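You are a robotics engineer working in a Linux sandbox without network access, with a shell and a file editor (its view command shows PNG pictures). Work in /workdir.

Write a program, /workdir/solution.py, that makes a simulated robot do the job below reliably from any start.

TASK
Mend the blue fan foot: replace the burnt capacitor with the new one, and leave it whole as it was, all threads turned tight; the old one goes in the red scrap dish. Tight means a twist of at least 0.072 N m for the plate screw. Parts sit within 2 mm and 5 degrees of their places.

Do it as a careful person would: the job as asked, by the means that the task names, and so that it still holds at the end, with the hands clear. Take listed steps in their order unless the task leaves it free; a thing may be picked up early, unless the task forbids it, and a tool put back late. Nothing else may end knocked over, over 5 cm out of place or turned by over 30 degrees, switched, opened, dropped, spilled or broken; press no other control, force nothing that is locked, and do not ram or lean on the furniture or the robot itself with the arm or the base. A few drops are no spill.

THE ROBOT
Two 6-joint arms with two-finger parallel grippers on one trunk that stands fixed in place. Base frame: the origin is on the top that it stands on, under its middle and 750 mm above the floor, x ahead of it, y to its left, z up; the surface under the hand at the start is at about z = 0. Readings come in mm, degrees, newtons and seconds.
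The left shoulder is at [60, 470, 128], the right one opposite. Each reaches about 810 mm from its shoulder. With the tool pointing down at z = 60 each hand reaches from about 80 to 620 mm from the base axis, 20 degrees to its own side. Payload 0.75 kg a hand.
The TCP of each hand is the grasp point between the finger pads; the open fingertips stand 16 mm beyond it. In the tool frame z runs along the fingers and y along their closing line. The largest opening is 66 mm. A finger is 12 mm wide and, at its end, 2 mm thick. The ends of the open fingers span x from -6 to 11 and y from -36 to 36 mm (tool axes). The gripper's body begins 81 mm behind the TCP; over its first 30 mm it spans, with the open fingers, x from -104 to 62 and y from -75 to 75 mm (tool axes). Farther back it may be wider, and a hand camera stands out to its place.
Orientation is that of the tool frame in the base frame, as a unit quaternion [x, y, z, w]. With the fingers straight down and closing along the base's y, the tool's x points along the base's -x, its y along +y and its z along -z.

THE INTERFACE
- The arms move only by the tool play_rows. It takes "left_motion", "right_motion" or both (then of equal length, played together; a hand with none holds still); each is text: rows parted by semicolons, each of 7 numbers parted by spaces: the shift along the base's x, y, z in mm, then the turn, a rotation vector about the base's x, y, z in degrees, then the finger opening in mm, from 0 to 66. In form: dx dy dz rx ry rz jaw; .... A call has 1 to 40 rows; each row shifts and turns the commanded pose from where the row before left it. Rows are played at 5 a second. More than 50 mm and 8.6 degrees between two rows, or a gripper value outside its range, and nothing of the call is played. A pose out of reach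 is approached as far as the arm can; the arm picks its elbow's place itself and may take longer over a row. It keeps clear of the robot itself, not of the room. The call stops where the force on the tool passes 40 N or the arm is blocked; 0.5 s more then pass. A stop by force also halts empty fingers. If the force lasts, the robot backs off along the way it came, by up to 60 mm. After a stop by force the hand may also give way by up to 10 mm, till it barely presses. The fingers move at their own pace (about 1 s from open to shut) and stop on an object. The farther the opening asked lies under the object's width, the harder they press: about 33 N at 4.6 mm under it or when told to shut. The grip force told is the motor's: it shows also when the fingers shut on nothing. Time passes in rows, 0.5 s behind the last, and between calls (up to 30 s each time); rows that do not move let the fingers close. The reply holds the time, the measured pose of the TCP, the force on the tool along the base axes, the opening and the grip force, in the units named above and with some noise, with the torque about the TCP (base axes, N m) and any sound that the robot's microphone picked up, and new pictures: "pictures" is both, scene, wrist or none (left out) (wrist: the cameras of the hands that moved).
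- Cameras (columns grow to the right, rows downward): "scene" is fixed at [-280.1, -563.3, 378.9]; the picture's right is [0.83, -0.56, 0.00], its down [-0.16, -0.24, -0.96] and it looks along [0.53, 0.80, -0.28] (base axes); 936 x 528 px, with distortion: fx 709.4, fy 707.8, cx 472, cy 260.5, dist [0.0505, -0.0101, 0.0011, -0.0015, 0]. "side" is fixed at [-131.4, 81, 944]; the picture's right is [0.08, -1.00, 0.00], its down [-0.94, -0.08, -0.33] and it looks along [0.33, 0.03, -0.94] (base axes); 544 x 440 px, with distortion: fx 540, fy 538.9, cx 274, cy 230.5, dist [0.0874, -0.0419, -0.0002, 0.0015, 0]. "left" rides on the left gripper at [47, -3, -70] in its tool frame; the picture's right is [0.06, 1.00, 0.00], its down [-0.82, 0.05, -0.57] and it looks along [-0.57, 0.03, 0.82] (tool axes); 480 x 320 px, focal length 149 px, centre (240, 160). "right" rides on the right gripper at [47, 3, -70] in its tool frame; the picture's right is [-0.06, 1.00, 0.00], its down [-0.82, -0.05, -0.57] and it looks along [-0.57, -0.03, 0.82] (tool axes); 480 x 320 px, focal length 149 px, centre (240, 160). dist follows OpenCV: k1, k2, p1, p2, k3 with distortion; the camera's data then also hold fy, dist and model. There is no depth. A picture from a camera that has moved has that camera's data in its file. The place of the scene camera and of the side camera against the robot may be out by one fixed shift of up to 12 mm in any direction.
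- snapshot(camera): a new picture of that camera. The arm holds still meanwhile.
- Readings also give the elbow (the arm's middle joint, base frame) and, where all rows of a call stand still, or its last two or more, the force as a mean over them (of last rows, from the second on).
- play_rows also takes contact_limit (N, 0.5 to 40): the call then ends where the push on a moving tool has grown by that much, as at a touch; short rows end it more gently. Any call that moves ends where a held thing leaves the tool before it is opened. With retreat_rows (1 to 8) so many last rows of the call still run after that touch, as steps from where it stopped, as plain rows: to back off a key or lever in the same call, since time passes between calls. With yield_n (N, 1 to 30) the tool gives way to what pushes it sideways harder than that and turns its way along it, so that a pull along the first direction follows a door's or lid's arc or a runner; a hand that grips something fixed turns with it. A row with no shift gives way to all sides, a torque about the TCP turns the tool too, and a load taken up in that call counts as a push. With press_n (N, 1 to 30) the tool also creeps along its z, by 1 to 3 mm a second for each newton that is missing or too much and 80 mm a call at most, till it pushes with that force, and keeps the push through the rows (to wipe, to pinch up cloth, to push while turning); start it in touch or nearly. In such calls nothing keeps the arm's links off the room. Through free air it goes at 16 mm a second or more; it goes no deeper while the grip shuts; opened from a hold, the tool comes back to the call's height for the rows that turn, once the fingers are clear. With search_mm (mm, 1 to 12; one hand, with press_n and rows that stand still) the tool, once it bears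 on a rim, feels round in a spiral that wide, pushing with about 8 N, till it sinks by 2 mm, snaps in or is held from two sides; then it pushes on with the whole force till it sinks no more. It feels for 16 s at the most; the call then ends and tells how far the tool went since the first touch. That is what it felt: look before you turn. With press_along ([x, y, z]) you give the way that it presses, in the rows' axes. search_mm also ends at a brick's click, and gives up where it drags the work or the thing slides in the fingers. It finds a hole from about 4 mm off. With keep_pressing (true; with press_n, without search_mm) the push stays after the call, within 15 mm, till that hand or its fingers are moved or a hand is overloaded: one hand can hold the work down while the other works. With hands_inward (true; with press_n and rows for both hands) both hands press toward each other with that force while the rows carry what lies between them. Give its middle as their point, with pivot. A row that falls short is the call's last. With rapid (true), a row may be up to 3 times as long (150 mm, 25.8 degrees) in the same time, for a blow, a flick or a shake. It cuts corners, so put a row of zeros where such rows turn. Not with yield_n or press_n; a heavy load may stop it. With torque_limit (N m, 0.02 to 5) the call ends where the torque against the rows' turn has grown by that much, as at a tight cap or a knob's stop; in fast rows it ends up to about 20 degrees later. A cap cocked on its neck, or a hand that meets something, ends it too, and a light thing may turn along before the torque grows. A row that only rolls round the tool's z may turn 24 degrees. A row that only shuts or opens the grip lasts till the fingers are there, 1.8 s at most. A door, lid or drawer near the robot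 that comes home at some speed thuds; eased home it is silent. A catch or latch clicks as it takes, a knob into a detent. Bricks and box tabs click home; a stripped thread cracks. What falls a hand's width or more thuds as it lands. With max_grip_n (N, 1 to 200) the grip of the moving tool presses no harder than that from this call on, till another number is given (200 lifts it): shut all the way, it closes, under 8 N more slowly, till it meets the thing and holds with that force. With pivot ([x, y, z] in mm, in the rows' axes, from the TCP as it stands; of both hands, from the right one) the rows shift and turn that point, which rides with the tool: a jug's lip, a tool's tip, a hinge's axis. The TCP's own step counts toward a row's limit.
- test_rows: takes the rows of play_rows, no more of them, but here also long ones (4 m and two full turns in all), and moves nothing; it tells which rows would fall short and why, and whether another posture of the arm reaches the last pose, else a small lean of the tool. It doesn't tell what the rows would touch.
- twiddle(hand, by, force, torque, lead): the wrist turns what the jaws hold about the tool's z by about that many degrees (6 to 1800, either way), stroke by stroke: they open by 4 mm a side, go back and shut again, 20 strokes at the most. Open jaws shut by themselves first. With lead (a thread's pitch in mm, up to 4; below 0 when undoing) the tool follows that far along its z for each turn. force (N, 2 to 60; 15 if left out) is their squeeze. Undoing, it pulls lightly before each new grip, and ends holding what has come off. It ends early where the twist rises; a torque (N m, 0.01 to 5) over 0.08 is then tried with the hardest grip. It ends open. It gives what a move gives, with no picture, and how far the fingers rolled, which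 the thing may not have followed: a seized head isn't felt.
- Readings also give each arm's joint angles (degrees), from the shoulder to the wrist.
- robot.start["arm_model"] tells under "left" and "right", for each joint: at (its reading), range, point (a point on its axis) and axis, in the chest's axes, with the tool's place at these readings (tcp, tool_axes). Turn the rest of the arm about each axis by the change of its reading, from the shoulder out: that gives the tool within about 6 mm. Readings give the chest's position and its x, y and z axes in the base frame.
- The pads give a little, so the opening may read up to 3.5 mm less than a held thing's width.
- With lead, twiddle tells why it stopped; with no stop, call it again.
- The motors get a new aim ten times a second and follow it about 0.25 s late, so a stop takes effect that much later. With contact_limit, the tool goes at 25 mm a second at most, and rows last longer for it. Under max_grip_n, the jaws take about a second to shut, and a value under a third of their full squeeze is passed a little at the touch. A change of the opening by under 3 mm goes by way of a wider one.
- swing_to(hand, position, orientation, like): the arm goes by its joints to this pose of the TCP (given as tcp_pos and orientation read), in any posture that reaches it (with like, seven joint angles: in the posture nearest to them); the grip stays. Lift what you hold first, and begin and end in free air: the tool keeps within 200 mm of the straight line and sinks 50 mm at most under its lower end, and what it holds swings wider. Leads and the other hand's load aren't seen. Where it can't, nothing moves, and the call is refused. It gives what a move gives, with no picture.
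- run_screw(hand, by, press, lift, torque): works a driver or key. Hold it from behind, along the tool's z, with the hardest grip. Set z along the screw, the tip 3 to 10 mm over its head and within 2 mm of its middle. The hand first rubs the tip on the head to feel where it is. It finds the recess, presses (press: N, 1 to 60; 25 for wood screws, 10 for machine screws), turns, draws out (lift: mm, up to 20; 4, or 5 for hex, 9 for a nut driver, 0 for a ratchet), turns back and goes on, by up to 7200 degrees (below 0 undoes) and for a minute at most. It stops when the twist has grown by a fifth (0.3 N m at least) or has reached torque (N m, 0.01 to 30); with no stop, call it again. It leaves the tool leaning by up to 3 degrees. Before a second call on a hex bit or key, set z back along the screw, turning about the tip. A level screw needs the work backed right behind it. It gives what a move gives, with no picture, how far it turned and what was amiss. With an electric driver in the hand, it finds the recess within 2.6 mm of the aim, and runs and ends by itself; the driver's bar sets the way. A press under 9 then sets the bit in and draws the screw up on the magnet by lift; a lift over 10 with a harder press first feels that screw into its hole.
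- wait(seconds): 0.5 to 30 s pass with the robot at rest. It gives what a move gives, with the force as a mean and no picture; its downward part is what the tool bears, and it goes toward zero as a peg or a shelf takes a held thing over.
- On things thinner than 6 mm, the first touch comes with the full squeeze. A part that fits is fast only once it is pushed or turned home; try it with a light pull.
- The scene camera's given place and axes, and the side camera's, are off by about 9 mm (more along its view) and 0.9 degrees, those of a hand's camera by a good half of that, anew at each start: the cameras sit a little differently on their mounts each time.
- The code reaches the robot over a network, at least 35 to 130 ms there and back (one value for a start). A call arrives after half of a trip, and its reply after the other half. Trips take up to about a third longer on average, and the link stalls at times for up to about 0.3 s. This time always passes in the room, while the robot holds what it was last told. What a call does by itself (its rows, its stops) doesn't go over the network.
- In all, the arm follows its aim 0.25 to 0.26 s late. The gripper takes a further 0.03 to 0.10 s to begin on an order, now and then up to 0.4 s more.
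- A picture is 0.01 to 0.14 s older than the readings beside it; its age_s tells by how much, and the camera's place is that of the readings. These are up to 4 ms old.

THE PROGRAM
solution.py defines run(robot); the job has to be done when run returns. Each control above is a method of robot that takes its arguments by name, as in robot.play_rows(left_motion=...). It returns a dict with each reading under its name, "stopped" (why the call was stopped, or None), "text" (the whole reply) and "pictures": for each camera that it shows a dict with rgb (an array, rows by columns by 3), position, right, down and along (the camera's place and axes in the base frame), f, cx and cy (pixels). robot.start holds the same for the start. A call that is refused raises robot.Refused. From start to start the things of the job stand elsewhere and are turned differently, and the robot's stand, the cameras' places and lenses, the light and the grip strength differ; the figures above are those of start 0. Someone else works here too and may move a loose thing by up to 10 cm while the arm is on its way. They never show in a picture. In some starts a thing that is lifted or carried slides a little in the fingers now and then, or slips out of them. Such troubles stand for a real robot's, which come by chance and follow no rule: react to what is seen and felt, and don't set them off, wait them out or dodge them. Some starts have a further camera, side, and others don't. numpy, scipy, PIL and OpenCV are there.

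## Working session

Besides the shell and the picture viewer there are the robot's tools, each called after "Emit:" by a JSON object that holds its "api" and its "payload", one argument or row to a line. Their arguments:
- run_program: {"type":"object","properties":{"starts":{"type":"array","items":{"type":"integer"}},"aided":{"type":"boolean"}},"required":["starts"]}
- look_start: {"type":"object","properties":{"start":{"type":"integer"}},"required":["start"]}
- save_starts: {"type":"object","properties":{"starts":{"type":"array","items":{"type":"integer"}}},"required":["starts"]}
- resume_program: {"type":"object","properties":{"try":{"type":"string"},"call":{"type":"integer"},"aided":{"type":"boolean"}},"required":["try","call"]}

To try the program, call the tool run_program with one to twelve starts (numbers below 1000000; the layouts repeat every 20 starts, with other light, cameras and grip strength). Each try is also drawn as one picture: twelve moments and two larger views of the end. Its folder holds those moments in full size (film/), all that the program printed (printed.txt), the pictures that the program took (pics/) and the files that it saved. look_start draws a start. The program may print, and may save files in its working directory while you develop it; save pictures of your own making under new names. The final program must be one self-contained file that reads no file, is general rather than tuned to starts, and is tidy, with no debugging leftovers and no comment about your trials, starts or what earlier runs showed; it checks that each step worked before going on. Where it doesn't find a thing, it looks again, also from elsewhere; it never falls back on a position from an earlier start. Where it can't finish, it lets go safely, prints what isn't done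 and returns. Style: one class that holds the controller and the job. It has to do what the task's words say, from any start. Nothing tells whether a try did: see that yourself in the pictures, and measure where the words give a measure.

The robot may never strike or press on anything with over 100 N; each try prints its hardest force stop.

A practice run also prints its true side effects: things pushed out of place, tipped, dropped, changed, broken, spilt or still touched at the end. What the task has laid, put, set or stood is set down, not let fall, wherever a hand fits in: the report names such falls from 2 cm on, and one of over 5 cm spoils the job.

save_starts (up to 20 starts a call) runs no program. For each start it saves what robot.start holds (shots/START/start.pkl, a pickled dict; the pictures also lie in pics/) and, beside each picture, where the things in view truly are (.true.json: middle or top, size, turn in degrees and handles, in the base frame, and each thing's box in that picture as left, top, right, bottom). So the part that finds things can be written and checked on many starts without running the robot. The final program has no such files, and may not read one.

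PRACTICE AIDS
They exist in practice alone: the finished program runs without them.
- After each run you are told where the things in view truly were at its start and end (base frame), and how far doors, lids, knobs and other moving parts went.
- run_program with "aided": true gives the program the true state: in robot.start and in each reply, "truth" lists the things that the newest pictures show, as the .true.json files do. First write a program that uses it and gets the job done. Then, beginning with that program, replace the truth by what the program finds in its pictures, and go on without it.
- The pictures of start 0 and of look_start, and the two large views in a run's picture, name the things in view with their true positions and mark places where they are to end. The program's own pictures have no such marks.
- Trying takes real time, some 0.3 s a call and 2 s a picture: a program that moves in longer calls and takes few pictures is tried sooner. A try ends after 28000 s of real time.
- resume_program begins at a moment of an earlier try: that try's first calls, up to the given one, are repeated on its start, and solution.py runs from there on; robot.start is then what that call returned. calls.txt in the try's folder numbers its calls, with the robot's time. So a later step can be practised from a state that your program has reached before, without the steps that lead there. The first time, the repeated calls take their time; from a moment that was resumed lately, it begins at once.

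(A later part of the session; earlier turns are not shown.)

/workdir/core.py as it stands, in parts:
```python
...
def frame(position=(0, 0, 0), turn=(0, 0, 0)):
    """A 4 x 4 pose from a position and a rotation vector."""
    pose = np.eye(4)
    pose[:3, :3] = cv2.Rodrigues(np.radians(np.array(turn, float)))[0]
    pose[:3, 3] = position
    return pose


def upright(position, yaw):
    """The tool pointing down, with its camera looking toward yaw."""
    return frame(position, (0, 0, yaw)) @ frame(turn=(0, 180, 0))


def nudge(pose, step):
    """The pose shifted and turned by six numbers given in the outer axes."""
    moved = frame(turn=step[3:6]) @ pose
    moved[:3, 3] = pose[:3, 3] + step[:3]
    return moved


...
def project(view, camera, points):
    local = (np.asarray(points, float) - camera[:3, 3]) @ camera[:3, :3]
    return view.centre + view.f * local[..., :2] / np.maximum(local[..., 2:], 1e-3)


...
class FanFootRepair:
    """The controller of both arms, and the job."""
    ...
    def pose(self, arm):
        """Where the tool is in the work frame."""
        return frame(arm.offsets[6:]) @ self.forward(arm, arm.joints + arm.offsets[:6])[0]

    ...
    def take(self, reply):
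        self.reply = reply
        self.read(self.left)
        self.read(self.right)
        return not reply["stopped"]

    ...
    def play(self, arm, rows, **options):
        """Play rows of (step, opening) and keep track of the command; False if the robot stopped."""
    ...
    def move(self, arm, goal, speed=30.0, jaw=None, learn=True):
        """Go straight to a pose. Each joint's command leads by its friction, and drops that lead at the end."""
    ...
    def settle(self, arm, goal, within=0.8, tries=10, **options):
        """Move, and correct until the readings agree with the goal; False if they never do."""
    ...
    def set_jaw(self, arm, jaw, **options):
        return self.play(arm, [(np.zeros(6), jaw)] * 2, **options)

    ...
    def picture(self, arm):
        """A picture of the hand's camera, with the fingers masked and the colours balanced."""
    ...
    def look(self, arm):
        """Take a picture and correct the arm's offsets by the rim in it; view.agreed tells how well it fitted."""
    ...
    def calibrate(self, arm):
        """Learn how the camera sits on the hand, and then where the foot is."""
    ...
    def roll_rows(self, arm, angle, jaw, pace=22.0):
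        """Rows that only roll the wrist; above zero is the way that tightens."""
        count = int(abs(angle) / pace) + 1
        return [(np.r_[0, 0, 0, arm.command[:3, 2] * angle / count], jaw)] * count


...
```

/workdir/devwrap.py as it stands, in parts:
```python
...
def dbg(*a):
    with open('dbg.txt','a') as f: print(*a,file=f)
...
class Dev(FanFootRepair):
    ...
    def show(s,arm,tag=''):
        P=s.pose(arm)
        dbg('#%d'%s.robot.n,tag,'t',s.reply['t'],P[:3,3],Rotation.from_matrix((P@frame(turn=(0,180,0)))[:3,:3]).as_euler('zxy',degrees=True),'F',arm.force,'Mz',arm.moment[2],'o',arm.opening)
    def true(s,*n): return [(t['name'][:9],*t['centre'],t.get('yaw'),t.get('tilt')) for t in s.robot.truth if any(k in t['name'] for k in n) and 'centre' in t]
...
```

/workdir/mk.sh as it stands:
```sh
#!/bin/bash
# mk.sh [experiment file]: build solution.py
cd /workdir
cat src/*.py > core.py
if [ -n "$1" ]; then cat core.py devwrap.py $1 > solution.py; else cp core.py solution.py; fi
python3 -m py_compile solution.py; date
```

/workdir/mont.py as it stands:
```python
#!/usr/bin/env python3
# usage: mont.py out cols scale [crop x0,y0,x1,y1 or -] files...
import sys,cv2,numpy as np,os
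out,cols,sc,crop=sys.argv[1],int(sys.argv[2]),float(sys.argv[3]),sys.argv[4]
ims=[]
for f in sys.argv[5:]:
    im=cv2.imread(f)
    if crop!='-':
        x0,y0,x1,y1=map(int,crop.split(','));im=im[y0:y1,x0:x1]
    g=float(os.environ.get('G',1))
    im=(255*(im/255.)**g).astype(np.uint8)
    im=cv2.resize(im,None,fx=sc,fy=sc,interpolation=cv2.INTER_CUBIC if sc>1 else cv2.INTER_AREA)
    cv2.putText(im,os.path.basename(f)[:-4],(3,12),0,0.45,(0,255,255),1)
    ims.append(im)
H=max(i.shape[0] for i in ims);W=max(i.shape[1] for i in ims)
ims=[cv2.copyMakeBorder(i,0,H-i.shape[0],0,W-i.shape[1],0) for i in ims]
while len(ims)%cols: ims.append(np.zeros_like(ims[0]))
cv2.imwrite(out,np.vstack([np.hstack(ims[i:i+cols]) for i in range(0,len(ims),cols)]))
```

Emit:
{"api": "run_program", "payload": {
  "starts": [0,7,20,40],
  "aided": true
}}

```text
start 0: the program ran to its end; ended at 42 s after 32 calls; force stops 0; side effects: rp driver is still touched; picture: runs/019_start0/film.png
truly, at the start (base frame, mm): bottom plate middle [185.0, 30.0, 55.0], turned -90.0 degrees; new capacitor middle [141.0, -163.0, 21.0], turned 171.0 degrees; plate screw middle [130.0, 85.0, 47.0], turned -90.0 degrees; plate screw middle [240.0, 85.0, 47.0], turned -90.0 degrees; plate screw middle [130.0, -25.0, 47.0], turned -90.0 degrees; plate screw middle [240.0, -25.0, 47.0], turned -90.0 degrees; red scrap dish top [255.0, 215.0, 12.0], turned -90.0 degrees; cross screwdriver middle [255.0, -175.0, 112.0], turned 173.0 degrees; blue fan foot middle [185.0, 30.0, 30.0], turned -90.0 degrees; fan foot leaflet middle [462.0, 77.0, 133.0], turned -86.0 degrees; repair tray middle [185.0, 30.0, 42.0], turned -90.0 degrees; red scrap dish middle [255.0, 215.0, 17.0],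 turned -90.0 degrees
truly, at the end (base frame, mm): bottom plate middle [185.0, 30.0, 55.0], turned -90.0 degrees; new capacitor middle [141.0, -163.0, 21.0], turned 171.0 degrees; plate screw middle [130.0, 85.0, 47.0], turned -90.0 degrees; plate screw middle [240.0, 85.0, 47.0], turned -90.0 degrees; plate screw middle [130.0, -25.0, 47.0], turned -90.0 degrees; plate screw middle [240.0, -25.0, 47.0], turned -90.0 degrees; red scrap dish top [255.0, 215.0, 12.0], turned -90.0 degrees; cross screwdriver middle [202.0, -29.0, 200.0], turned -174.0 degrees; blue fan foot middle [185.0, 30.0, 30.0], turned -90.0 degrees; repair tray middle [185.0, 30.0, 42.0], turned -90.0 degrees; fan foot leaflet middle [462.0, 77.0, 133.0], turned -86.0 degrees; red scrap dish middle [255.0, 215.0, 17.0], turned -90.0 degrees

start 7: the program ran to its end; ended at 41 s after 33 calls; force stops 0; side effects: rp driver is still touched; picture: runs/019_start7/film.png
truly, at the start (base frame, mm): bottom plate middle [185.0, 80.0, 55.0], turned -90.0 degrees; new capacitor middle [248.0, -62.0, 21.0], turned -102.0 degrees; plate screw middle [130.0, 135.0, 47.0], turned -90.0 degrees; plate screw middle [240.0, 135.0, 47.0], turned -90.0 degrees; plate screw middle [130.0, 25.0, 47.0], turned -90.0 degrees; plate screw middle [240.0, 25.0, 47.0], turned -90.0 degrees; red scrap dish top [255.0, 265.0, 12.0], turned -90.0 degrees; blue work shorts middle [390.0, -405.0, 29.0], its own corners (two of the hem, then the upper outer ends) [[356.0, -451.0, 2.0], [452.0, -440.0, 1.0], [458.0, -446.0, 35.0], [391.0, -492.0, 1.0]], the middle of its top edge [479.0, -394.0, 55.0], 24% lying open; red scrap dish middle [255.0, 265.0, 17.0], turned -90.0 degrees; fan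 foot leaflet middle [444.0, 173.0, 133.0], turned -91.0 degrees; cross screwdriver middle [257.0, -125.0, 112.0], turned 176.0 degrees
truly, at the end (base frame, mm): bottom plate middle [185.0, 80.0, 55.0], turned -90.0 degrees; new capacitor middle [248.0, -62.0, 21.0], turned -102.0 degrees; plate screw middle [130.0, 135.0, 47.0], turned -90.0 degrees; plate screw middle [240.0, 135.0, 47.0], turned -90.0 degrees; plate screw middle [130.0, 25.0, 47.0], turned -90.0 degrees; plate screw middle [240.0, 25.0, 47.0], turned -90.0 degrees; red scrap dish top [255.0, 265.0, 12.0], turned -90.0 degrees; cross screwdriver middle [202.0, 20.0, 202.0], turned 167.0 degrees; blue fan foot middle [185.0, 80.0, 30.0], turned -90.0 degrees; repair tray middle [185.0, 80.0, 42.0], turned -90.0 degrees; fan foot leaflet middle [444.0, 173.0, 133.0], turned -91.0 degrees; red scrap dish middle [255.0, 265.0, 17.0], turned -90.0 degrees

start 20: the program ran to its end; ended at 82 s after 46 calls; force stops 0; side effects: none; picture: runs/019_start20/film.png
truly, at the start (base frame, mm): bottom plate middle [185.0, 30.0, 55.0], turned -90.0 degrees; new capacitor middle [141.0, -163.0, 21.0], turned 171.0 degrees; plate screw middle [130.0, 85.0, 47.0], turned -90.0 degrees; plate screw middle [240.0, 85.0, 47.0], turned -90.0 degrees; plate screw middle [130.0, -25.0, 47.0], turned -90.0 degrees; plate screw middle [240.0, -25.0, 47.0], turned -90.0 degrees; red scrap dish top [255.0, 215.0, 12.0], turned -90.0 degrees; blue work shorts middle [390.0, -455.0, 29.0], its own corners (two of the hem, then the upper outer ends) [[356.0, -501.0, 2.0], [452.0, -490.0, 1.0], [458.0, -496.0, 35.0], [391.0, -542.0, 1.0]], the middle of its top edge [479.0, -444.0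, 55.0], 24% lying open; red scrap dish middle [255.0, 215.0, 17.0], turned -90.0 degrees; fan foot leaflet middle [462.0, 77.0, 133.0], turned -86.0 degrees; cross screwdriver middle [255.0, -175.0, 112.0], turned 173.0 degrees; blue fan foot middle [185.0, 30.0, 30.0], turned -90.0 degrees; repair tray middle [185.0, 30.0, 42.0], turned -90.0 degrees
truly, at the end (base frame, mm): bottom plate middle [190.0, 19.0, 55.0], turned -90.0 degrees; new capacitor middle [144.0, -175.0, 21.0], turned 171.0 degrees; plate screw middle [135.0, 74.0, 47.0], turned -90.0 degrees; plate screw middle [245.0, 74.0, 47.0], turned -90.0 degrees; plate screw middle [135.0, -36.0, 47.0], turned -90.0 degrees; plate screw middle [245.0, -36.0, 47.0], turned 91.0 degrees; red scrap dish top [259.0, 206.0, 12.0], turned -90.0 degrees; blue fan foot middle [190.0, 19.0, 30.0], turned -90.0 degrees; repair tray middle [189.0, 18.0, 42.0], turned -90.0 degrees; red scrap dish middle [259.0, 206.0, 17.0], turned -90.0 degrees; cross screwdriver middle [259.0, -186.0, 112.0], turned 177.0 degrees; fan foot leaflet middle [462.0, 77.0, 133.0], turned -86.0 degrees

start 40: the program ran to its end; ended at 381 s after 117 calls; force stops 0; side effects: none; picture: runs/019_start40/film.png
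truly, at the start (base frame, mm): bottom plate middle [185.0, 30.0, 55.0], turned -90.0 degrees; new capacitor middle [141.0, -163.0, 21.0], turned 171.0 degrees; plate screw middle [130.0, 85.0, 47.0], turned -90.0 degrees; plate screw middle [240.0, 85.0, 47.0], turned -90.0 degrees; plate screw middle [130.0, -25.0, 47.0], turned -90.0 degrees; plate screw middle [240.0, -25.0, 47.0], turned -90.0 degrees; red scrap dish top [255.0, 215.0, 12.0], turned -90.0 degrees; cross screwdriver middle [255.0, -175.0, 112.0], turned 173.0 degrees; fan foot leaflet middle [462.0, 77.0, 133.0], turned -86.0 degrees; blue fan foot middle [185.0, 30.0, 30.0], turned -90.0 degrees; repair tray middle [185.0, 30.0, 42.0], turned -90.0 degrees; red scrap dish middle [255.0, 215.0, 17.0], turned -90.0 degrees
truly, at the end (base frame, mm): bottom plate middle [185.0, 29.0, 55.0], turned -89.0 degrees; new capacitor middle [141.0, -163.0, 21.0], turned 171.0 degrees; plate screw middle [130.0, 83.0, 52.0], turned -42.0 degrees; plate screw middle [239.0, 84.0, 52.0], turned 21.0 degrees; plate screw middle [131.0, -27.0, 52.0], turned -45.0 degrees; plate screw middle [240.0, -26.0, 52.0], turned 9.0 degrees; red scrap dish top [255.0, 215.0, 12.0], turned -90.0 degrees; blue fan foot middle [185.0, 29.0, 30.0], turned -89.0 degrees; repair tray middle [185.0, 29.0, 42.0], turned -90.0 degrees; cross screwdriver middle [255.0, -175.0, 112.0], turned 173.0 degrees; red scrap dish middle [255.0, 215.0, 17.0], turned -90.0 degrees; fan foot leaflet middle [462.0, 77.0, 133.0], turned -86.0 degrees
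```

```bash
cd /workdir && for s in 0 7 20 40; do echo == $s; grep -v look runs/019_start$s/dbg.txt; done
```

```text
== 0
driver [  70.00 -205.00  112.00] [  73.00 -205.00  169.00] [  71.89 -205.00  148.00]
#24 grip t 35.9 [  72.70 -205.73  147.00] [60.10 -0.14  0.00] F [-0.40 -0.30  0.50] Mz 0.05 o 26.4
#29 up t 38.4 [  71.67 -205.84  249.37] [60.24 -0.25 -0.04] F [-1.60 -1.70 -1.40] Mz 0.0 o 26.2
{'name': 'cross screwdriver', 'centre': [202.0, -29.0, 200.0], 'size': [204.0, 34.0, 31.0], 'yaw': -174.0, 'tilt': 88, 'foot_top_z': [97.0, 303.0], 'handles': [[205.0, -29.0, 256.0]]}
in tool [-0.34  3.46 34.37] [ -1.48   0.56 -21.63] 137.00105913619691
== 7
driver [  72.00 -205.00  112.00] [  77.00 -205.00  169.00] [  75.16 -205.00  148.00]
#25 grip t 35.8 [  74.88 -205.89  148.11] [60.07 -0.24 -0.01] F [-0.60 -1.10  0.30] Mz 0.04 o 27.2
#30 up t 38.3 [  74.03 -205.44  249.18] [60.09 -0.02  0.09] F [-0.50 -1.90 -1.90] Mz -0.03 o 26.9
{'name': 'cross screwdriver', 'centre': [202.0, 20.0, 202.0], 'size': [204.0, 34.0, 31.0], 'yaw': 167.0, 'tilt': 86, 'foot_top_z': [99.0, 305.0], 'handles': [[206.0, 19.0, 258.0]]}
in tool [ 1.25  3.44 35.45] [  0.10  -0.59 -20.55] 138.1109194070174
== 20
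#20 down t 35.3 [ 56.73 -55.62  65.22] [-39.93  -0.13   0.01] F [-0.70  0.40  0.50] Mz -0.01 o 20.1
10 [(130.0, 85.0, 47.0, -90.0, 0), (240.0, 85.0, 47.0, -90.0, 0), (130.0, -25.0, 47.0, -90.0, 0), (240.0, -25.0, 47.0, -68.0, 0)]
14 [(130.0, 85.0, 47.0, -90.0, 0), (240.0, 85.0, 47.0, -90.0, 0), (130.0, -25.0, 47.0, -90.0, 0), (240.0, -25.0, 47.0, -35.0, 0)]
18 [(130.0, 85.0, 47.0, -90.0, 0), (240.0, 85.0, 47.0, -90.0, 0), (130.0, -25.0, 47.0, -90.0, 0), (240.0, -25.0, 47.0, -8.0, 0)]
22 [(130.0, 85.0, 47.0, -90.0, 0), (240.0, 85.0, 47.0, -90.0, 0), (131.0, -25.0, 47.0, -90.0, 0), (241.0, -25.0, 47.0, 27.0, 0)]
26 [(130.0, 85.0, 47.0, -90.0, 0), (240.0, 86.0, 47.0, -90.0, 0), (131.0, -25.0, 47.0, -90.0, 0), (241.0, -24.0, 47.0, 63.0, 0)]
200 [(130.0, 85.0, 47.0, -90.0, 0), (240.0, 85.0, 47.0, -90.0, 0), (131.0, -25.0, 47.0, -90.0, 0), (241.0, -25.0, 47.0, 92.0, 0)]
33.0
#32 rib t 63.4 [ 0.38  2.08 69.05] [90.04  0.43 -0.29] F [0.90 0.20 0.70] Mz 0.0 o 13.6
#33 drag t 65.4 [-0.32 -2.80 69.23] [90.30  1.61 -0.44] F [ 1.40 11.00  0.30] Mz -0.06 o 13.6
[('blue fan ', 185.0, 26.0, 30.0, -90.0, 0), ('repair tr', 184.0, 27.0, 42.0, -90.0, 0), ('cross scr', 256.0, -178.0, 112.0, 169.0, 87), ('fan foot ', 462.0, 77.0, 133.0, -86.0, 0)]
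#35 drag t 67.8 [ -2.72 -14.00  69.39] [90.36  1.34 -0.21] F [-0.70  5.20  0.00] Mz -0.01 o 13.6
[('blue fan ', 182.0, 15.0, 30.0, -90.0, 0), ('repair tr', 182.0, 16.0, 42.0, -90.0, 0), ('cross scr', 253.0, -190.0, 112.0, 157.0, 87), ('fan foot ', 462.0, 77.0, 133.0, -86.0, 0)]
#37 drag t 70.3 [ -4.64 -31.19  69.17] [90.69  1.75 -0.31] F [ 1.20 11.10  1.00] Mz -0.12 o 13.6
[('blue fan ', 181.0, -2.0, 30.0, -90.0, 0), ('repair tr', 181.0, -1.0, 42.0, -90.0, 0), ('cross scr', 252.0, -206.0, 112.0, 157.0, 87), ('fan foot ', 462.0, 77.0, 133.0, -86.0, 0)]
#39 drag t 73.0 [ -5.57 -56.13  69.54] [90.67  1.93 -0.18] F [ 0.50 11.20  0.90] Mz -0.04 o 13.6
[('blue fan ', 180.0, -27.0, 30.0, -89.0, 0), ('repair tr', 180.0, -26.0, 42.0, -89.0, 0), ('cross scr', 252.0, -231.0, 112.0, 157.0, 88), ('fan foot ', 462.0, 77.0, 133.0, -86.0, 0)]
#41 drag t 75.4 [ -2.05 -47.62  68.74] [90.25 -1.24  0.36] F [ -3.60 -12.50   3.00] Mz 0.1 o 13.6
[('blue fan ', 183.0, -20.0, 30.0, -89.0, 0), ('repair tr', 182.0, -20.0, 42.0, -89.0, 0), ('cross scr', 254.0, -225.0, 112.0, 164.0, 88), ('fan foot ', 462.0, 77.0, 133.0, -86.0, 0)]
#43 drag t 78.3 [ 4.68 -8.59 68.44] [89.77 -1.57  0.10] F [ -0.80 -11.60   7.00] Mz 0.06 o 13.6
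[('blue fan ', 190.0, 19.0, 30.0, -90.0, 0), ('repair tr', 189.0, 18.0, 42.0, -90.0, 0), ('cross scr', 259.0, -186.0, 112.0, -177.0, 87), ('fan foot ', 462.0, 77.0, 133.0, -86.0, 0)]
== 40
#21 down t 37.3 [54.53 54.97 66.24] [-119.88    0.14    0.10] F [-1.60  2.10 -0.30] Mz 0.02 o 19.6
#34 undone t 101.1 [56.02 54.15 70.89] [-119.58   -0.26   -0.09] F [ 0.40 -0.50 -0.20] Mz 0.05 o 16.5
[(131.0, 85.0, 47.0, -90.0, 0), (241.0, 84.0, 52.0, 21.0, 0), (130.0, -25.0, 47.0, -90.0, 0), (240.0, -26.0, 47.0, -90.0, 0)]
#40 down t 114.5 [-55.46  53.45  66.32] [-120.01   -0.18   -0.10] F [-0.20 -0.30  0.10] Mz 0.02 o 20.5
#53 undone t 177.5 [-53.69  52.79  70.82] [-119.46   -0.32   -0.21] F [-0.60  1.00  0.20] Mz 0.02 o 16.5
[(130.0, 83.0, 52.0, -42.0, 0), (240.0, 84.0, 52.0, 21.0, 0), (130.0, -26.0, 47.0, -90.0, 0), (240.0, -26.0, 47.0, -90.0, 0)]
#78 down t 222.1 [ 55.74 -55.97  64.92] [-80.00   0.05  -0.03] F [ 0.60  0.60 -0.80] Mz 0.02 o 19.6
#91 undone t 286.0 [ 55.64 -55.05  69.52] [-79.94   0.05  -0.08] F [0.70 1.00 0.50] Mz 0.02 o 15.8
[(131.0, 83.0, 52.0, -42.0, 0), (240.0, 84.0, 52.0, 21.0, 0), (131.0, -26.0, 47.0, -90.0, 0), (241.0, -26.0, 52.0, 9.0, 0)]
#100 down t 307.7 [-54.61 -57.16  66.42] [-80.02   0.13  -0.07] F [ 0.50 -1.40  0.40] Mz -0.01 o 19.8
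#113 undone t 370.7 [-54.51 -55.98  69.14] [-79.73   0.02  -0.12] F [-1.20 -0.80 -0.90] Mz 0.04 o 15.8
[(130.0, 83.0, 52.0, -42.0, 0), (239.0, 84.0, 52.0, 21.0, 0), (131.0, -27.0, 52.0, -45.0, 0), (240.0, -26.0, 52.0, 9.0, 0)]
```

```bash
cd /workdir && ls runs/019_start0/pics | grep png | tail -11 | tr '\n' ' '; ./mont.py tmp/m.png 3 1 - $(ls runs/019_start0/pics/*right.png | tail -6); ./mont.py tmp/m2.png 3 1.3 420,60,800,480 $(ls runs/019_start0/pics/*scene.png | tail -3)
```

```text
015_right.png 017_right.png 021_right.png 023_right.png 028_right.png 030_right.png 031_scene.png 033_right.png 034_scene.png 036_right.png 037_scene.png 
```

View /workdir/tmp/m.png

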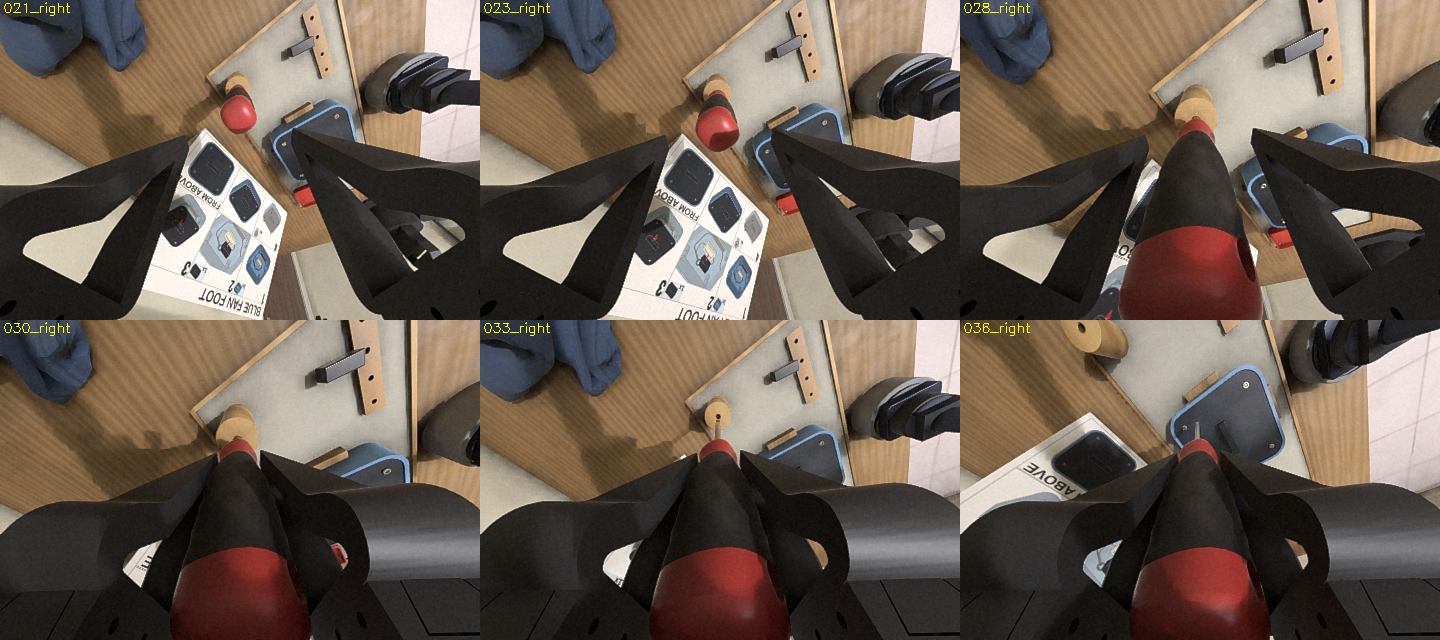

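View /workdir/tmp/m2.png

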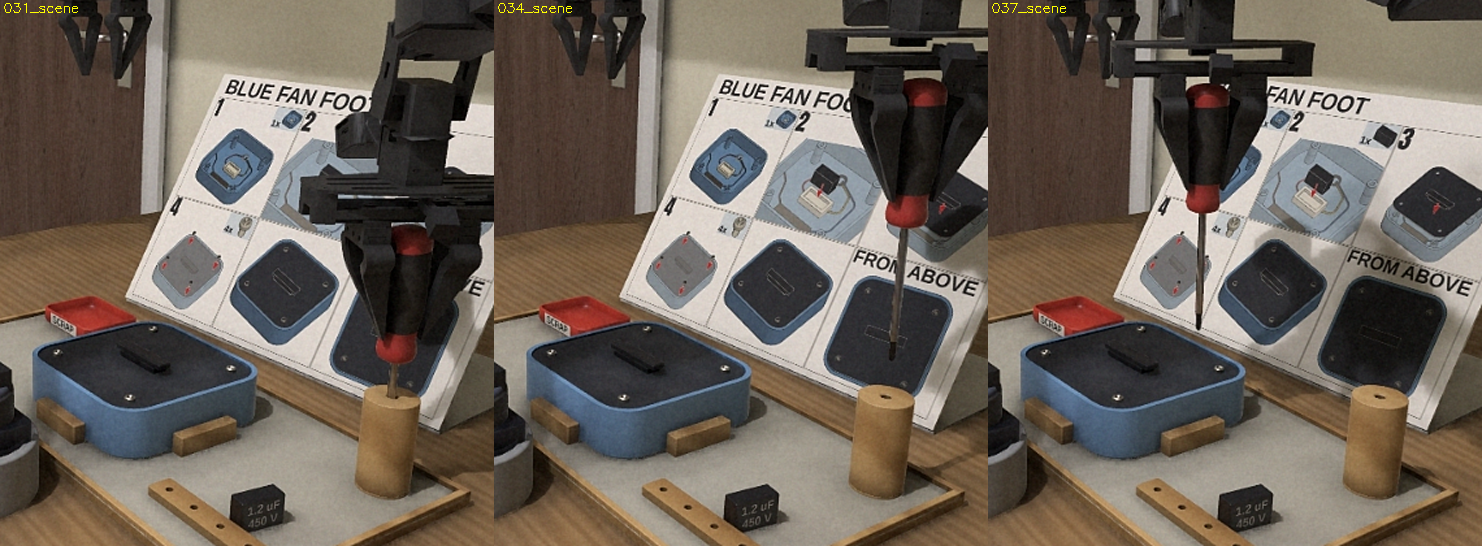

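```bash
cd /workdir && cp e.py tmp/e19.py && cat > e.py <<'E'
Z=np.zeros(6)
def screws(d): return [t[1:] for t in d.true('plate screw')]
def snap(d,a): d.robot.snapshot(camera=a.name)
def pick_driver(d,a,O,gz):
    T=[t for t in d.robot.start['truth'] if 'driver' in t['name']][0]
    c=np.array(T['centre'])-O; h=np.array(T['handles'][0])-O; u=(h-c)/np.linalg.norm(h-c)
    p=c+u*(gz-c[2])/u[2]; dbg('driver',c,h,p)
    G=nudge(upright(p,60),np.r_[0,0,0,np.degrees(np.cross([0,0,1],u))])
    d.move(a,upright((20,-80,265),60),jaw=66); d.move(a,upright((p[0],p[1],265),60))
    d.move(a,G@frame((0,0,-80))); snap(d,a)
    d.settle(a,G,1.0,4); d.set_jaw(a,0); d.show(a,'grip')
    L=d.pose(a)[2,3]-10
    d.move(a,G@frame((0,0,-95))); snap(d,a)
    d.move(a,upright((60,-110,L+100),60)); d.move(a,upright((60,-100,L+70),60)); d.look(a)
    return L
def main(d):
    S=int(os.getcwd().split('start')[-1]); a=d.right
    O=np.array([t for t in d.robot.start['truth'] if 'bottom plate' in t['name']][0]['centre'])*[1,1,0]
    d.calibrate(a); L=d.L=pick_driver(d,a,O,{0:150,20:150,40:175}[S])
    d.move(a,upright((55,-70,L+65),60)); d.look(a)
    d.settle(a,upright((55,-55,L+60),60)); snap(d,a); d.robot.snapshot(camera='scene'); d.show(a,'over')
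    if S==0:
        for by,tq in ((-90,None),(200,0.04),(100,0.08),(100,0.12)):
            k=dict(torque=tq) if tq else {}
            d.take(d.robot.run_screw(hand='right',by=by,press=8,lift=4,**k)); d.show(a,'rs'); snap(d,a); d.robot.snapshot(camera='scene');dbg(screws(d))
    else:
        d.play(a,[(Z,0)]*10,press_n=6,pictures='both'); d.show(a,'press')
        for lim in (0.04,0.06,0.08,0.10,0.13,0.16,0.2,0.25):
            ok=d.play(a,d.roll_rows(a,110 if lim<0.05 else 40,0,5),torque_limit=lim,press_n=6,pictures='both'); d.show(a,str(lim)); dbg(screws(d))
            if ok: break
E
./mk.sh e.py
```

```text
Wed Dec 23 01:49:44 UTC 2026
```

Emit:
{"api": "run_program", "payload": {
  "starts": [0,20,40],
  "aided": true
}}

```text
start 0: the program ran to its end; ended at 149 s after 50 calls; force stops 0; side effects: rp driver is still touched; picture: runs/020_start0/film.png
truly, at the start (base frame, mm): bottom plate middle [185.0, 30.0, 55.0], turned -90.0 degrees; new capacitor middle [141.0, -163.0, 21.0], turned 171.0 degrees; plate screw middle [130.0, 85.0, 47.0], turned -90.0 degrees; plate screw middle [240.0, 85.0, 47.0], turned -90.0 degrees; plate screw middle [130.0, -25.0, 47.0], turned -90.0 degrees; plate screw middle [240.0, -25.0, 47.0], turned -90.0 degrees; red scrap dish top [255.0, 215.0, 12.0], turned -90.0 degrees; cross screwdriver middle [255.0, -175.0, 112.0], turned 173.0 degrees; blue fan foot middle [185.0, 30.0, 30.0], turned -90.0 degrees; fan foot leaflet middle [462.0, 77.0, 133.0], turned -86.0 degrees; repair tray middle [185.0, 30.0, 42.0], turned -90.0 degrees; red scrap dish middle [255.0, 215.0, 17.0], turned -90.0 degrees
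truly, at the end (base frame, mm): bottom plate middle [187.0, 27.0, 55.0], turned -89.0 degrees; new capacitor middle [142.0, -166.0, 21.0], turned 172.0 degrees; plate screw middle [131.0, 81.0, 47.0], turned -88.0 degrees; plate screw middle [241.0, 83.0, 47.0], turned -89.0 degrees; plate screw middle [133.0, -29.0, 47.0], turned -89.0 degrees; plate screw middle [242.0, -27.0, 47.0], turned -89.0 degrees; red scrap dish top [256.0, 212.0, 12.0], turned -90.0 degrees; cross screwdriver middle [291.0, 59.0, 80.0], turned 63.0 degrees; blue fan foot middle [187.0, 27.0, 30.0], turned -89.0 degrees; repair tray middle [187.0, 27.0, 42.0], turned -90.0 degrees; fan foot leaflet middle [462.0, 77.0, 133.0], turned -86.0 degrees; red scrap dish middle [256.0, 212.0, 17.0], turned -90.0 degrees

start 20: the program ran to its end; ended at 56 s after 32 calls; force stops 0; side effects: rp driver is still touched; picture: runs/020_start20/film.png
truly, at the start (base frame, mm): bottom plate middle [185.0, 30.0, 55.0], turned -90.0 degrees; new capacitor middle [141.0, -163.0, 21.0], turned 171.0 degrees; plate screw middle [130.0, 85.0, 47.0], turned -90.0 degrees; plate screw middle [240.0, 85.0, 47.0], turned -90.0 degrees; plate screw middle [130.0, -25.0, 47.0], turned -90.0 degrees; plate screw middle [240.0, -25.0, 47.0], turned -90.0 degrees; red scrap dish top [255.0, 215.0, 12.0], turned -90.0 degrees; blue work shorts middle [390.0, -455.0, 29.0], its own corners (two of the hem, then the upper outer ends) [[356.0, -501.0, 2.0], [452.0, -490.0, 1.0], [458.0, -496.0, 35.0], [391.0, -542.0, 1.0]], the middle of its top edge [479.0, -444.0, 55.0], 24% lying open; red scrap dish middle [255.0, 215.0, 17.0], turned -90.0 degrees; fan foot leaflet middle [462.0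, 77.0, 133.0], turned -86.0 degrees; cross screwdriver middle [255.0, -175.0, 112.0], turned 173.0 degrees; blue fan foot middle [185.0, 30.0, 30.0], turned -90.0 degrees; repair tray middle [185.0, 30.0, 42.0], turned -90.0 degrees
truly, at the end (base frame, mm): bottom plate middle [185.0, 30.0, 54.0], turned -90.0 degrees; new capacitor middle [141.0, -163.0, 21.0], turned 171.0 degrees; plate screw middle [130.0, 85.0, 47.0], turned -90.0 degrees; plate screw middle [240.0, 85.0, 47.0], turned -90.0 degrees; plate screw middle [130.0, -25.0, 47.0], turned -90.0 degrees; plate screw middle [240.0, -25.0, 47.0], turned -90.0 degrees; red scrap dish top [255.0, 215.0, 12.0], turned -90.0 degrees; cross screwdriver middle [245.0, -21.0, 152.0], turned 39.0 degrees; blue fan foot middle [185.0, 30.0, 30.0], turned -90.0 degrees; repair tray middle [185.0, 30.0, 42.0], turned -90.0 degrees; fan foot leaflet middle [462.0, 77.0, 133.0], turned -86.0 degrees; red scrap dish middle [255.0, 215.0, 17.0], turned -90.0 degrees

start 40: the program ran to its end; ended at 57 s after 34 calls; force stops 0; side effects: rp driver is still touched; picture: runs/020_start40/film.png
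truly, at the start (base frame, mm): bottom plate middle [185.0, 30.0, 55.0], turned -90.0 degrees; new capacitor middle [141.0, -163.0, 21.0], turned 171.0 degrees; plate screw middle [130.0, 85.0, 47.0], turned -90.0 degrees; plate screw middle [240.0, 85.0, 47.0], turned -90.0 degrees; plate screw middle [130.0, -25.0, 47.0], turned -90.0 degrees; plate screw middle [240.0, -25.0, 47.0], turned -90.0 degrees; red scrap dish top [255.0, 215.0, 12.0], turned -90.0 degrees; cross screwdriver middle [255.0, -175.0, 112.0], turned 173.0 degrees; fan foot leaflet middle [462.0, 77.0, 133.0], turned -86.0 degrees; blue fan foot middle [185.0, 30.0, 30.0], turned -90.0 degrees; repair tray middle [185.0, 30.0, 42.0], turned -90.0 degrees; red scrap dish middle [255.0, 215.0, 17.0], turned -90.0 degrees
truly, at the end (base frame, mm): bottom plate middle [185.0, 30.0, 55.0], turned -90.0 degrees; new capacitor middle [141.0, -163.0, 21.0], turned 171.0 degrees; plate screw middle [130.0, 85.0, 47.0], turned -90.0 degrees; plate screw middle [240.0, 85.0, 47.0], turned -90.0 degrees; plate screw middle [130.0, -25.0, 47.0], turned -90.0 degrees; plate screw middle [240.0, -25.0, 47.0], turned -90.0 degrees; red scrap dish top [255.0, 215.0, 12.0], turned -90.0 degrees; cross screwdriver middle [243.0, -23.0, 152.0], turned -1.0 degrees; blue fan foot middle [185.0, 30.0, 30.0], turned -90.0 degrees; repair tray middle [185.0, 30.0, 42.0], turned -90.0 degrees; fan foot leaflet middle [462.0, 77.0, 133.0], turned -86.0 degrees; red scrap dish middle [255.0, 215.0, 17.0], turned -90.0 degrees
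```

```bash
cd /workdir && for s in 0 20 40; do echo == $s; tail -n +6 runs/020_start$s/dbg.txt; done
```

```text
== 0
#22 grip t 35.1 [  72.95 -205.66  149.83] [59.93 -0.12  2.84] F [ 0.90 -0.10 -0.40] Mz -0.05 o 27.5
#27 look right 0.92 [ 0.58  0.41  1.78 -0.13 -0.17  0.01]
#29 look right 0.82 [-0.03  0.45 -0.21  0.19 -0.10 -0.14]
#38 over t 53.6 [ 54.80 -54.72 199.29] [60.05  0.06  0.05] F [-0.50  0.00 -0.30] Mz -0.05 o 27.4
  ! 39 run_screw ['turned: 0.0', 'stopped: the bit has slid off the head']
#39 rs t 78.0 [ 53.29 -68.09 147.90] [71.05 31.62 -2.00] F [ 1.30 -0.20 -2.70] Mz -0.03 o 25.1
[(130.0, 85.0, 47.0, -90.0, 0), (240.0, 85.0, 47.0, -90.0, 0), (130.0, -25.0, 47.0, -90.0, 0), (240.0, -25.0, 47.0, -90.0, 0)]
  ! 42 run_screw ['turned: 0.0', 'stopped: the bit has slid off the head']
#42 rs t 99.2 [ 32.05 -41.55 111.55] [ 55.43   9.62 -37.27] F [ 0.80  4.60 -2.00] Mz 0.03 o 23.7
[(133.0, 85.0, 47.0, -90.0, 0), (243.0, 84.0, 47.0, -90.0, 0), (132.0, -25.0, 47.0, -90.0, 0), (242.0, -26.0, 47.0, -90.0, 0)]
  ! 45 run_screw ['turned: 0.0', 'stopped: the bit has slid off the head']
#45 rs t 126.2 [63.22 -8.32 94.89] [-138.87   44.84  -63.17] F [ 0.90  2.80 -3.50] Mz -0.01 o 23.4
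[(131.0, 81.0, 47.0, -88.0, 0), (241.0, 83.0, 47.0, -89.0, 0), (133.0, -29.0, 47.0, -89.0, 0), (243.0, -27.0, 47.0, -89.0, 0)]
  ! 48 run_screw ['turned: 0.0', 'stopped: the bit has slid off the head']
#48 rs t 148.8 [ 97.24   8.08 104.50] [-134.91   49.93  -30.98] F [-0.50  5.40 -0.70] Mz -0.64 o 23.4
[(131.0, 81.0, 47.0, -88.0, 0), (241.0, 83.0, 47.0, -89.0, 0), (133.0, -29.0, 47.0, -89.0, 0), (242.0, -27.0, 47.0, -89.0, 0)]
== 20
#20 grip t 33.4 [  71.64 -206.02  150.20] [59.80  0.02  2.95] F [ 0.30  0.40 -0.60] Mz 0.01 o 28.2
#25 look right 0.97 [-0.09  0.04  1.72 -0.05 -0.25  0.03]
#27 look right 0.81 [-0.09  0.09  0.50 -0.02 -0.08 -0.02]
#30 over t 44.3 [ 54.85 -55.16 199.80] [60.12 -0.10 -0.01] F [-0.30 -1.70 -2.70] Mz 0.02 o 27.9
#31 press t 47.2 [ 55.96 -53.24 189.90] [60.15  0.71 -0.47] F [0.20 1.70 5.40] Mz 0.0 o 27.9
#32 0.04 t 55.6 [ 57.06 -52.86 189.52] [-49.58   1.49  -0.79] F [1.60 1.10 9.20] Mz 0.1 o 27.3
[(130.0, 85.0, 47.0, -90.0, 0), (240.0, 85.0, 47.0, -90.0, 0), (130.0, -25.0, 47.0, -90.0, 0), (240.0, -25.0, 47.0, -90.0, 0)]
== 40
#21 grip t 32.6 [  73.86 -204.16  175.85] [59.97  0.02  2.84] F [ 0.70  0.10 -0.10] Mz -0.01 o 32.6
#26 look right 0.88 [ 0.34  0.19  2.30 -0.18 -0.20  0.07]
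#28 look right 0.77 [ 0.04  0.21  0.35 -0.06 -0.01 -0.02]
#32 over t 44.3 [ 54.84 -55.17 225.21] [59.97 -0.15 -0.08] F [ 1.20  1.00 -0.90] Mz -0.03 o 32.6
#33 press t 47.0 [ 55.31 -54.66 215.66] [59.93  0.33 -0.26] F [0.40 1.10 4.20] Mz 0.03 o 32.6
#34 0.04 t 57.0 [ 57.00 -55.05 215.54] [-49.54   1.27  -0.75] F [-0.30 -1.30  4.30] Mz 0.07 o 32.6
[(130.0, 85.0, 47.0, -90.0, 0), (240.0, 85.0, 47.0, -90.0, 0), (130.0, -25.0, 47.0, -90.0, 0), (240.0, -25.0, 47.0, -90.0, 0)]
```

```bash
cd /workdir && ./mont.py tmp/m.png 5 4 200,75,275,135 $(ls runs/020_start20/pics/*right.png | tail -5) $(ls runs/020_start40/pics/*right.png | tail -5); ./mont.py tmp/m2.png 6 3 560,250,640,350 $(ls runs/020_start20/pics/*scene.png | tail -3) $(ls runs/020_start40/pics/*scene.png | tail -3); python3 -c "
import cv2,numpy as np
a=cv2.imread('tmp/m.png');b=cv2.imread('tmp/m2.png');b=cv2.copyMakeBorder(b,0,0,0,a.shape[1]-b.shape[1],0);cv2.imwrite('tmp/m.png',np.vstack([a,b]))"
```

```text
(no output)
```

View /workdir/tmp/m.png

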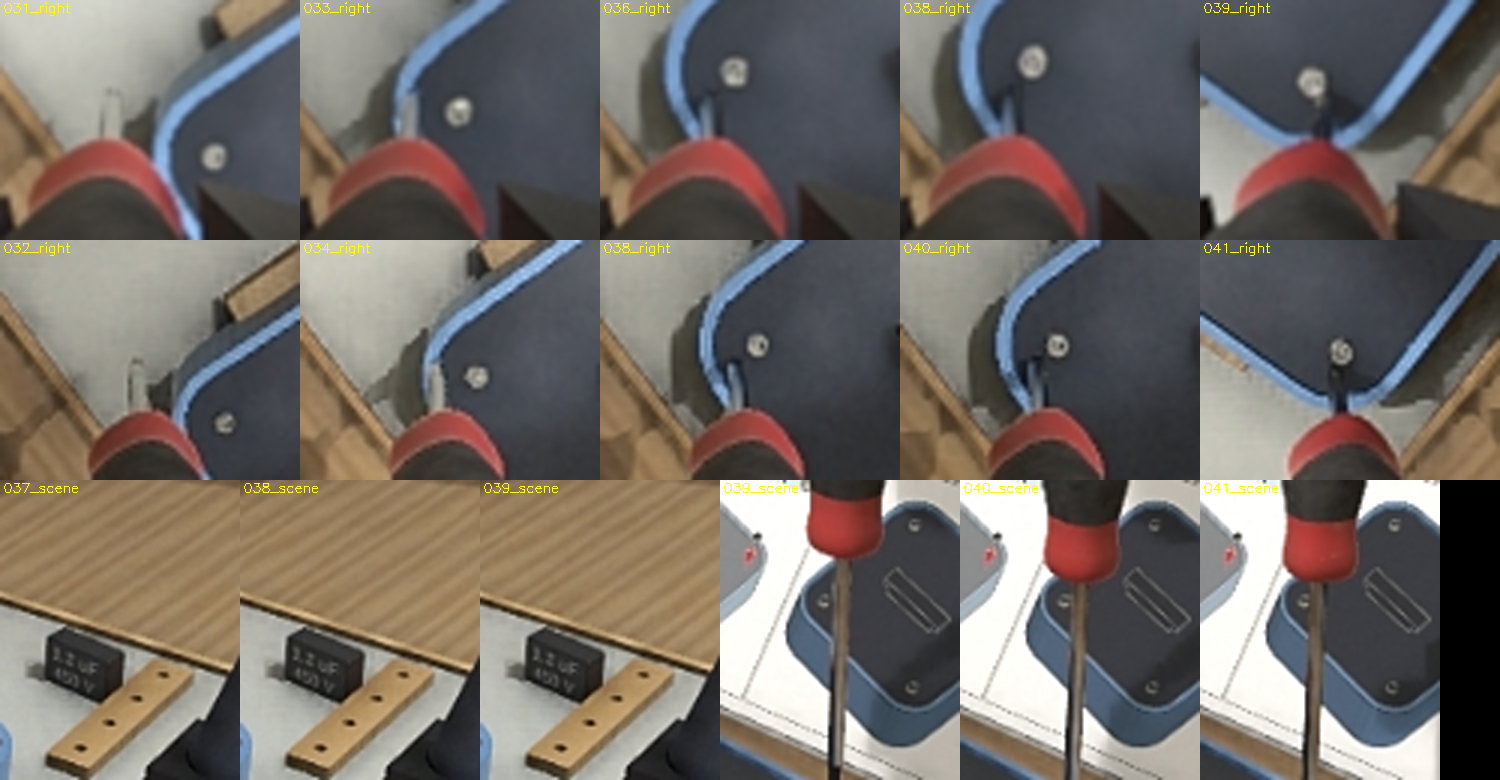

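```bash
cd /workdir && cat > lib.py <<'E'
import pickle,sys,numpy as np,glob,os
sys.path.insert(0,'/workdir')
from core import *
np.set_printoptions(precision=2, suppress=True, linewidth=220, floatmode='fixed')
class Fake:
    def __init__(s,start): s.start=start
    def snapshot(s,camera): return s.rep
def views(run,hand=None,sel=None):
    """yield (n, job, arm, view, rec) for each hand picture of a run"""
    L=pickle.load(open(f'/workdir/runs/{run}/log.pkl','rb'))
    F=Fake(L[0]); j=FanFootRepair(F)
    for r in L[1:]:
        for nm in ('left','right'):
            if nm in r.get('pictures',{}) and hand in (None,nm) and 'state' in r and (sel is None or r['n'] in sel):
                j.__dict__.update(pickle.loads(r['state'])); F.rep=r; a=getattr(j,nm)
                v=j.picture(a); v.rgb=r['pictures'][nm]['rgb']
                yield r['n'],j,a,v,r
def crop(v,c,w,h,sc,pts=(),txt='',img=None):
    x0,y0=int(c[0])-w//2,int(c[1])-h//2
    im=v.rgb[...,::-1] if img is None else np.clip(img,0,255).astype(np.uint8)
    if im.ndim==2: im=np.dstack([im]*3)
    im=cv2.copyMakeBorder(im,300,300,300,300,0)[y0+300:y0+300+h,x0+300:x0+300+w]
    im=cv2.resize(im,None,fx=sc,fy=sc,interpolation=cv2.INTER_CUBIC)
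    for k,P in enumerate(pts):
        for p in np.reshape(P,(-1,2)):
            cv2.circle(im,tuple(np.int32(np.clip(((p-[x0,y0])+.5)*sc*16,-1e6,1e6))),18,[(0,255,0),(0,0,255),(255,255,0),(255,0,255)][k%4],-1,cv2.LINE_AA,4)
    cv2.putText(im,str(txt),(2,12),0,.42,(0,255,255))
    return im
def sheet(ims,cols,out='/workdir/tmp/m.png'):
    ims=list(ims)
    while len(ims)%cols: ims.append(0*ims[0])
    cv2.imwrite(out,np.vstack([np.hstack(ims[i:i+cols]) for i in range(0,len(ims),cols)]))
E
python3 - <<'E'
from lib import *
ims=[]
for run,L in (('019_start0',137),('019_start7',138),('020_start20',140),('020_start40',166)):
    V=[(n,a.mount,v) for n,j,a,v,r in views(run) if a.opening<40 and n>15]
    for n,M,v in V[:3]:
        p=project(v,M,[[0,0,L],[0,0,L-60]])
        ims.append(crop(v,p[0],56,56,4,[p],f'{run} {n}'))
sheet(ims,6)
E
```

```text
(no output)
```

View /workdir/tmp/m.png

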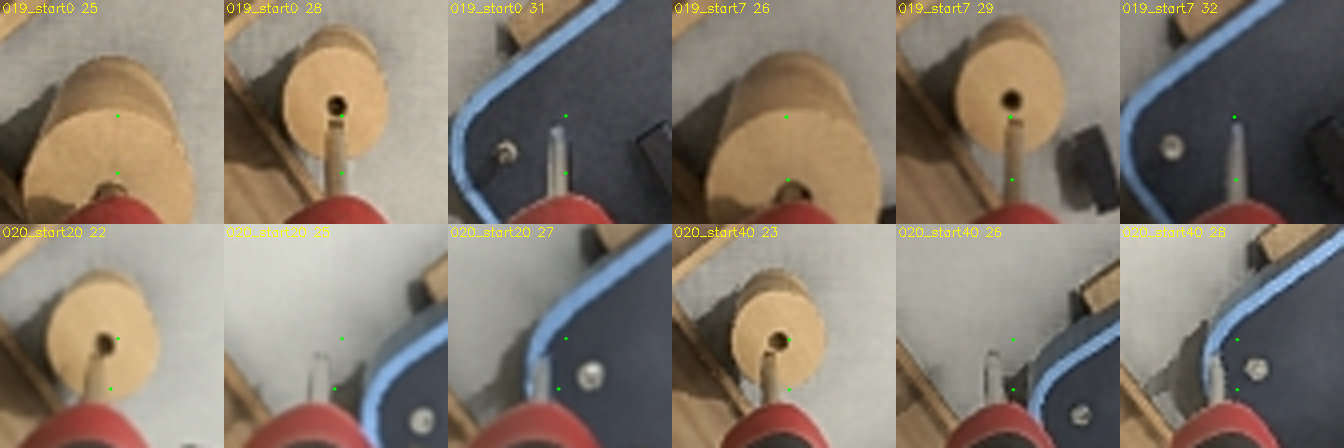

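```bash
cd /workdir && cat > e.py <<'E'
RESUME=('019_start40',117)
Z=np.zeros(6)
def snap(d,a): d.robot.snapshot(camera=a.name)
def main(d):
    a=d.right
    g=lambda x,y,z: upright((x,y,z),90)@frame((-3,0,0))
    d.settle(a,g(0,0,75),1.0,5); d.move(a,g(0,0,66.5),learn=False); d.set_jaw(a,0,pictures='wrist'); d.show(a,'grip')
    for z in (72,80,95):
        d.move(a,g(0,0,z),5); d.show(a,'lift'); snap(d,a); dbg(d.true('plate','fan foot'))
    d.robot.snapshot(camera='scene')
    d.move(a,g(-35,-190,100),15); snap(d,a); d.robot.snapshot(camera='scene'); dbg(d.true('plate'))
    a=d.left
    d.move(a,upright((0,60,200),-90),jaw=66); d.move(a,upright((0,30,130),-90)); d.look(a); dbg([t for t in d.robot.truth if 'screw' not in t['name'] and 'dish' not in t['name']])
    d.move(a,upright((0,15,100),-90)); d.look(a)
    d.move(a,upright((0,15,110),0)); d.look(a)
    d.move(a,upright((-40,15,90),0)); d.look(a)
E
./mk.sh e.py
```

```text
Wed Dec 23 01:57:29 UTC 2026
```

Emit:
{"api": "resume_program", "payload": {
  "try": "019_start40",
  "call": 117,
  "aided": true
}}

```text
start 40: the program ran to its end; ended at 415 s after 26 calls; force stops 0; side effects: rp plate is still touched; picture: runs/021_start40/film.png
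truly, at the start (base frame, mm): bottom plate middle [185.0, 30.0, 55.0], turned -90.0 degrees; new capacitor middle [141.0, -163.0, 21.0], turned 171.0 degrees; plate screw middle [130.0, 85.0, 47.0], turned -90.0 degrees; plate screw middle [240.0, 85.0, 47.0], turned -90.0 degrees; plate screw middle [130.0, -25.0, 47.0], turned -90.0 degrees; plate screw middle [240.0, -25.0, 47.0], turned -90.0 degrees; red scrap dish top [255.0, 215.0, 12.0], turned -90.0 degrees; cross screwdriver middle [255.0, -175.0, 112.0], turned 173.0 degrees; fan foot leaflet middle [462.0, 77.0, 133.0], turned -86.0 degrees; blue fan foot middle [185.0, 30.0, 30.0], turned -90.0 degrees; repair tray middle [185.0, 30.0, 42.0], turned -90.0 degrees; red scrap dish middle [255.0, 215.0, 17.0], turned -90.0 degrees
truly, at the end (base frame, mm): bottom plate middle [153.0, -163.0, 86.0], turned -91.0 degrees; new capacitor middle [141.0, -163.0, 21.0], turned 171.0 degrees; plate screw middle [99.0, -107.0, 79.0], turned -46.0 degrees; plate screw middle [209.0, -108.0, 80.0], turned 20.0 degrees; plate screw middle [98.0, -217.0, 77.0], turned -49.0 degrees; plate screw middle [208.0, -218.0, 78.0], turned 11.0 degrees; burnt capacitor middle [185.0, 29.0, 32.0], turned -90.0 degrees; red scrap dish top [255.0, 214.0, 12.0], turned -90.0 degrees; blue fan foot middle [185.0, 29.0, 30.0], turned -90.0 degrees; repair tray middle [185.0, 29.0, 42.0], turned -90.0 degrees; cross screwdriver middle [255.0, -175.0, 112.0], turned 173.0 degrees; red scrap dish middle [255.0, 214.0, 17.0], turned -90.0 degrees; fan foot leaflet middle [462.0, 77.0, 133.0], turned -86.0 degrees; blue work shorts middle [390.0, -455.0, 29.0], its own corners (two of the hem, then the upper outer ends) [[356.0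, -501.0, 2.0], [452.0, -490.0, 1.0], [458.0, -496.0, 35.0], [391.0, -542.0, 1.0]], the middle of its top edge [479.0, -444.0, 55.0], 24% lying open
```

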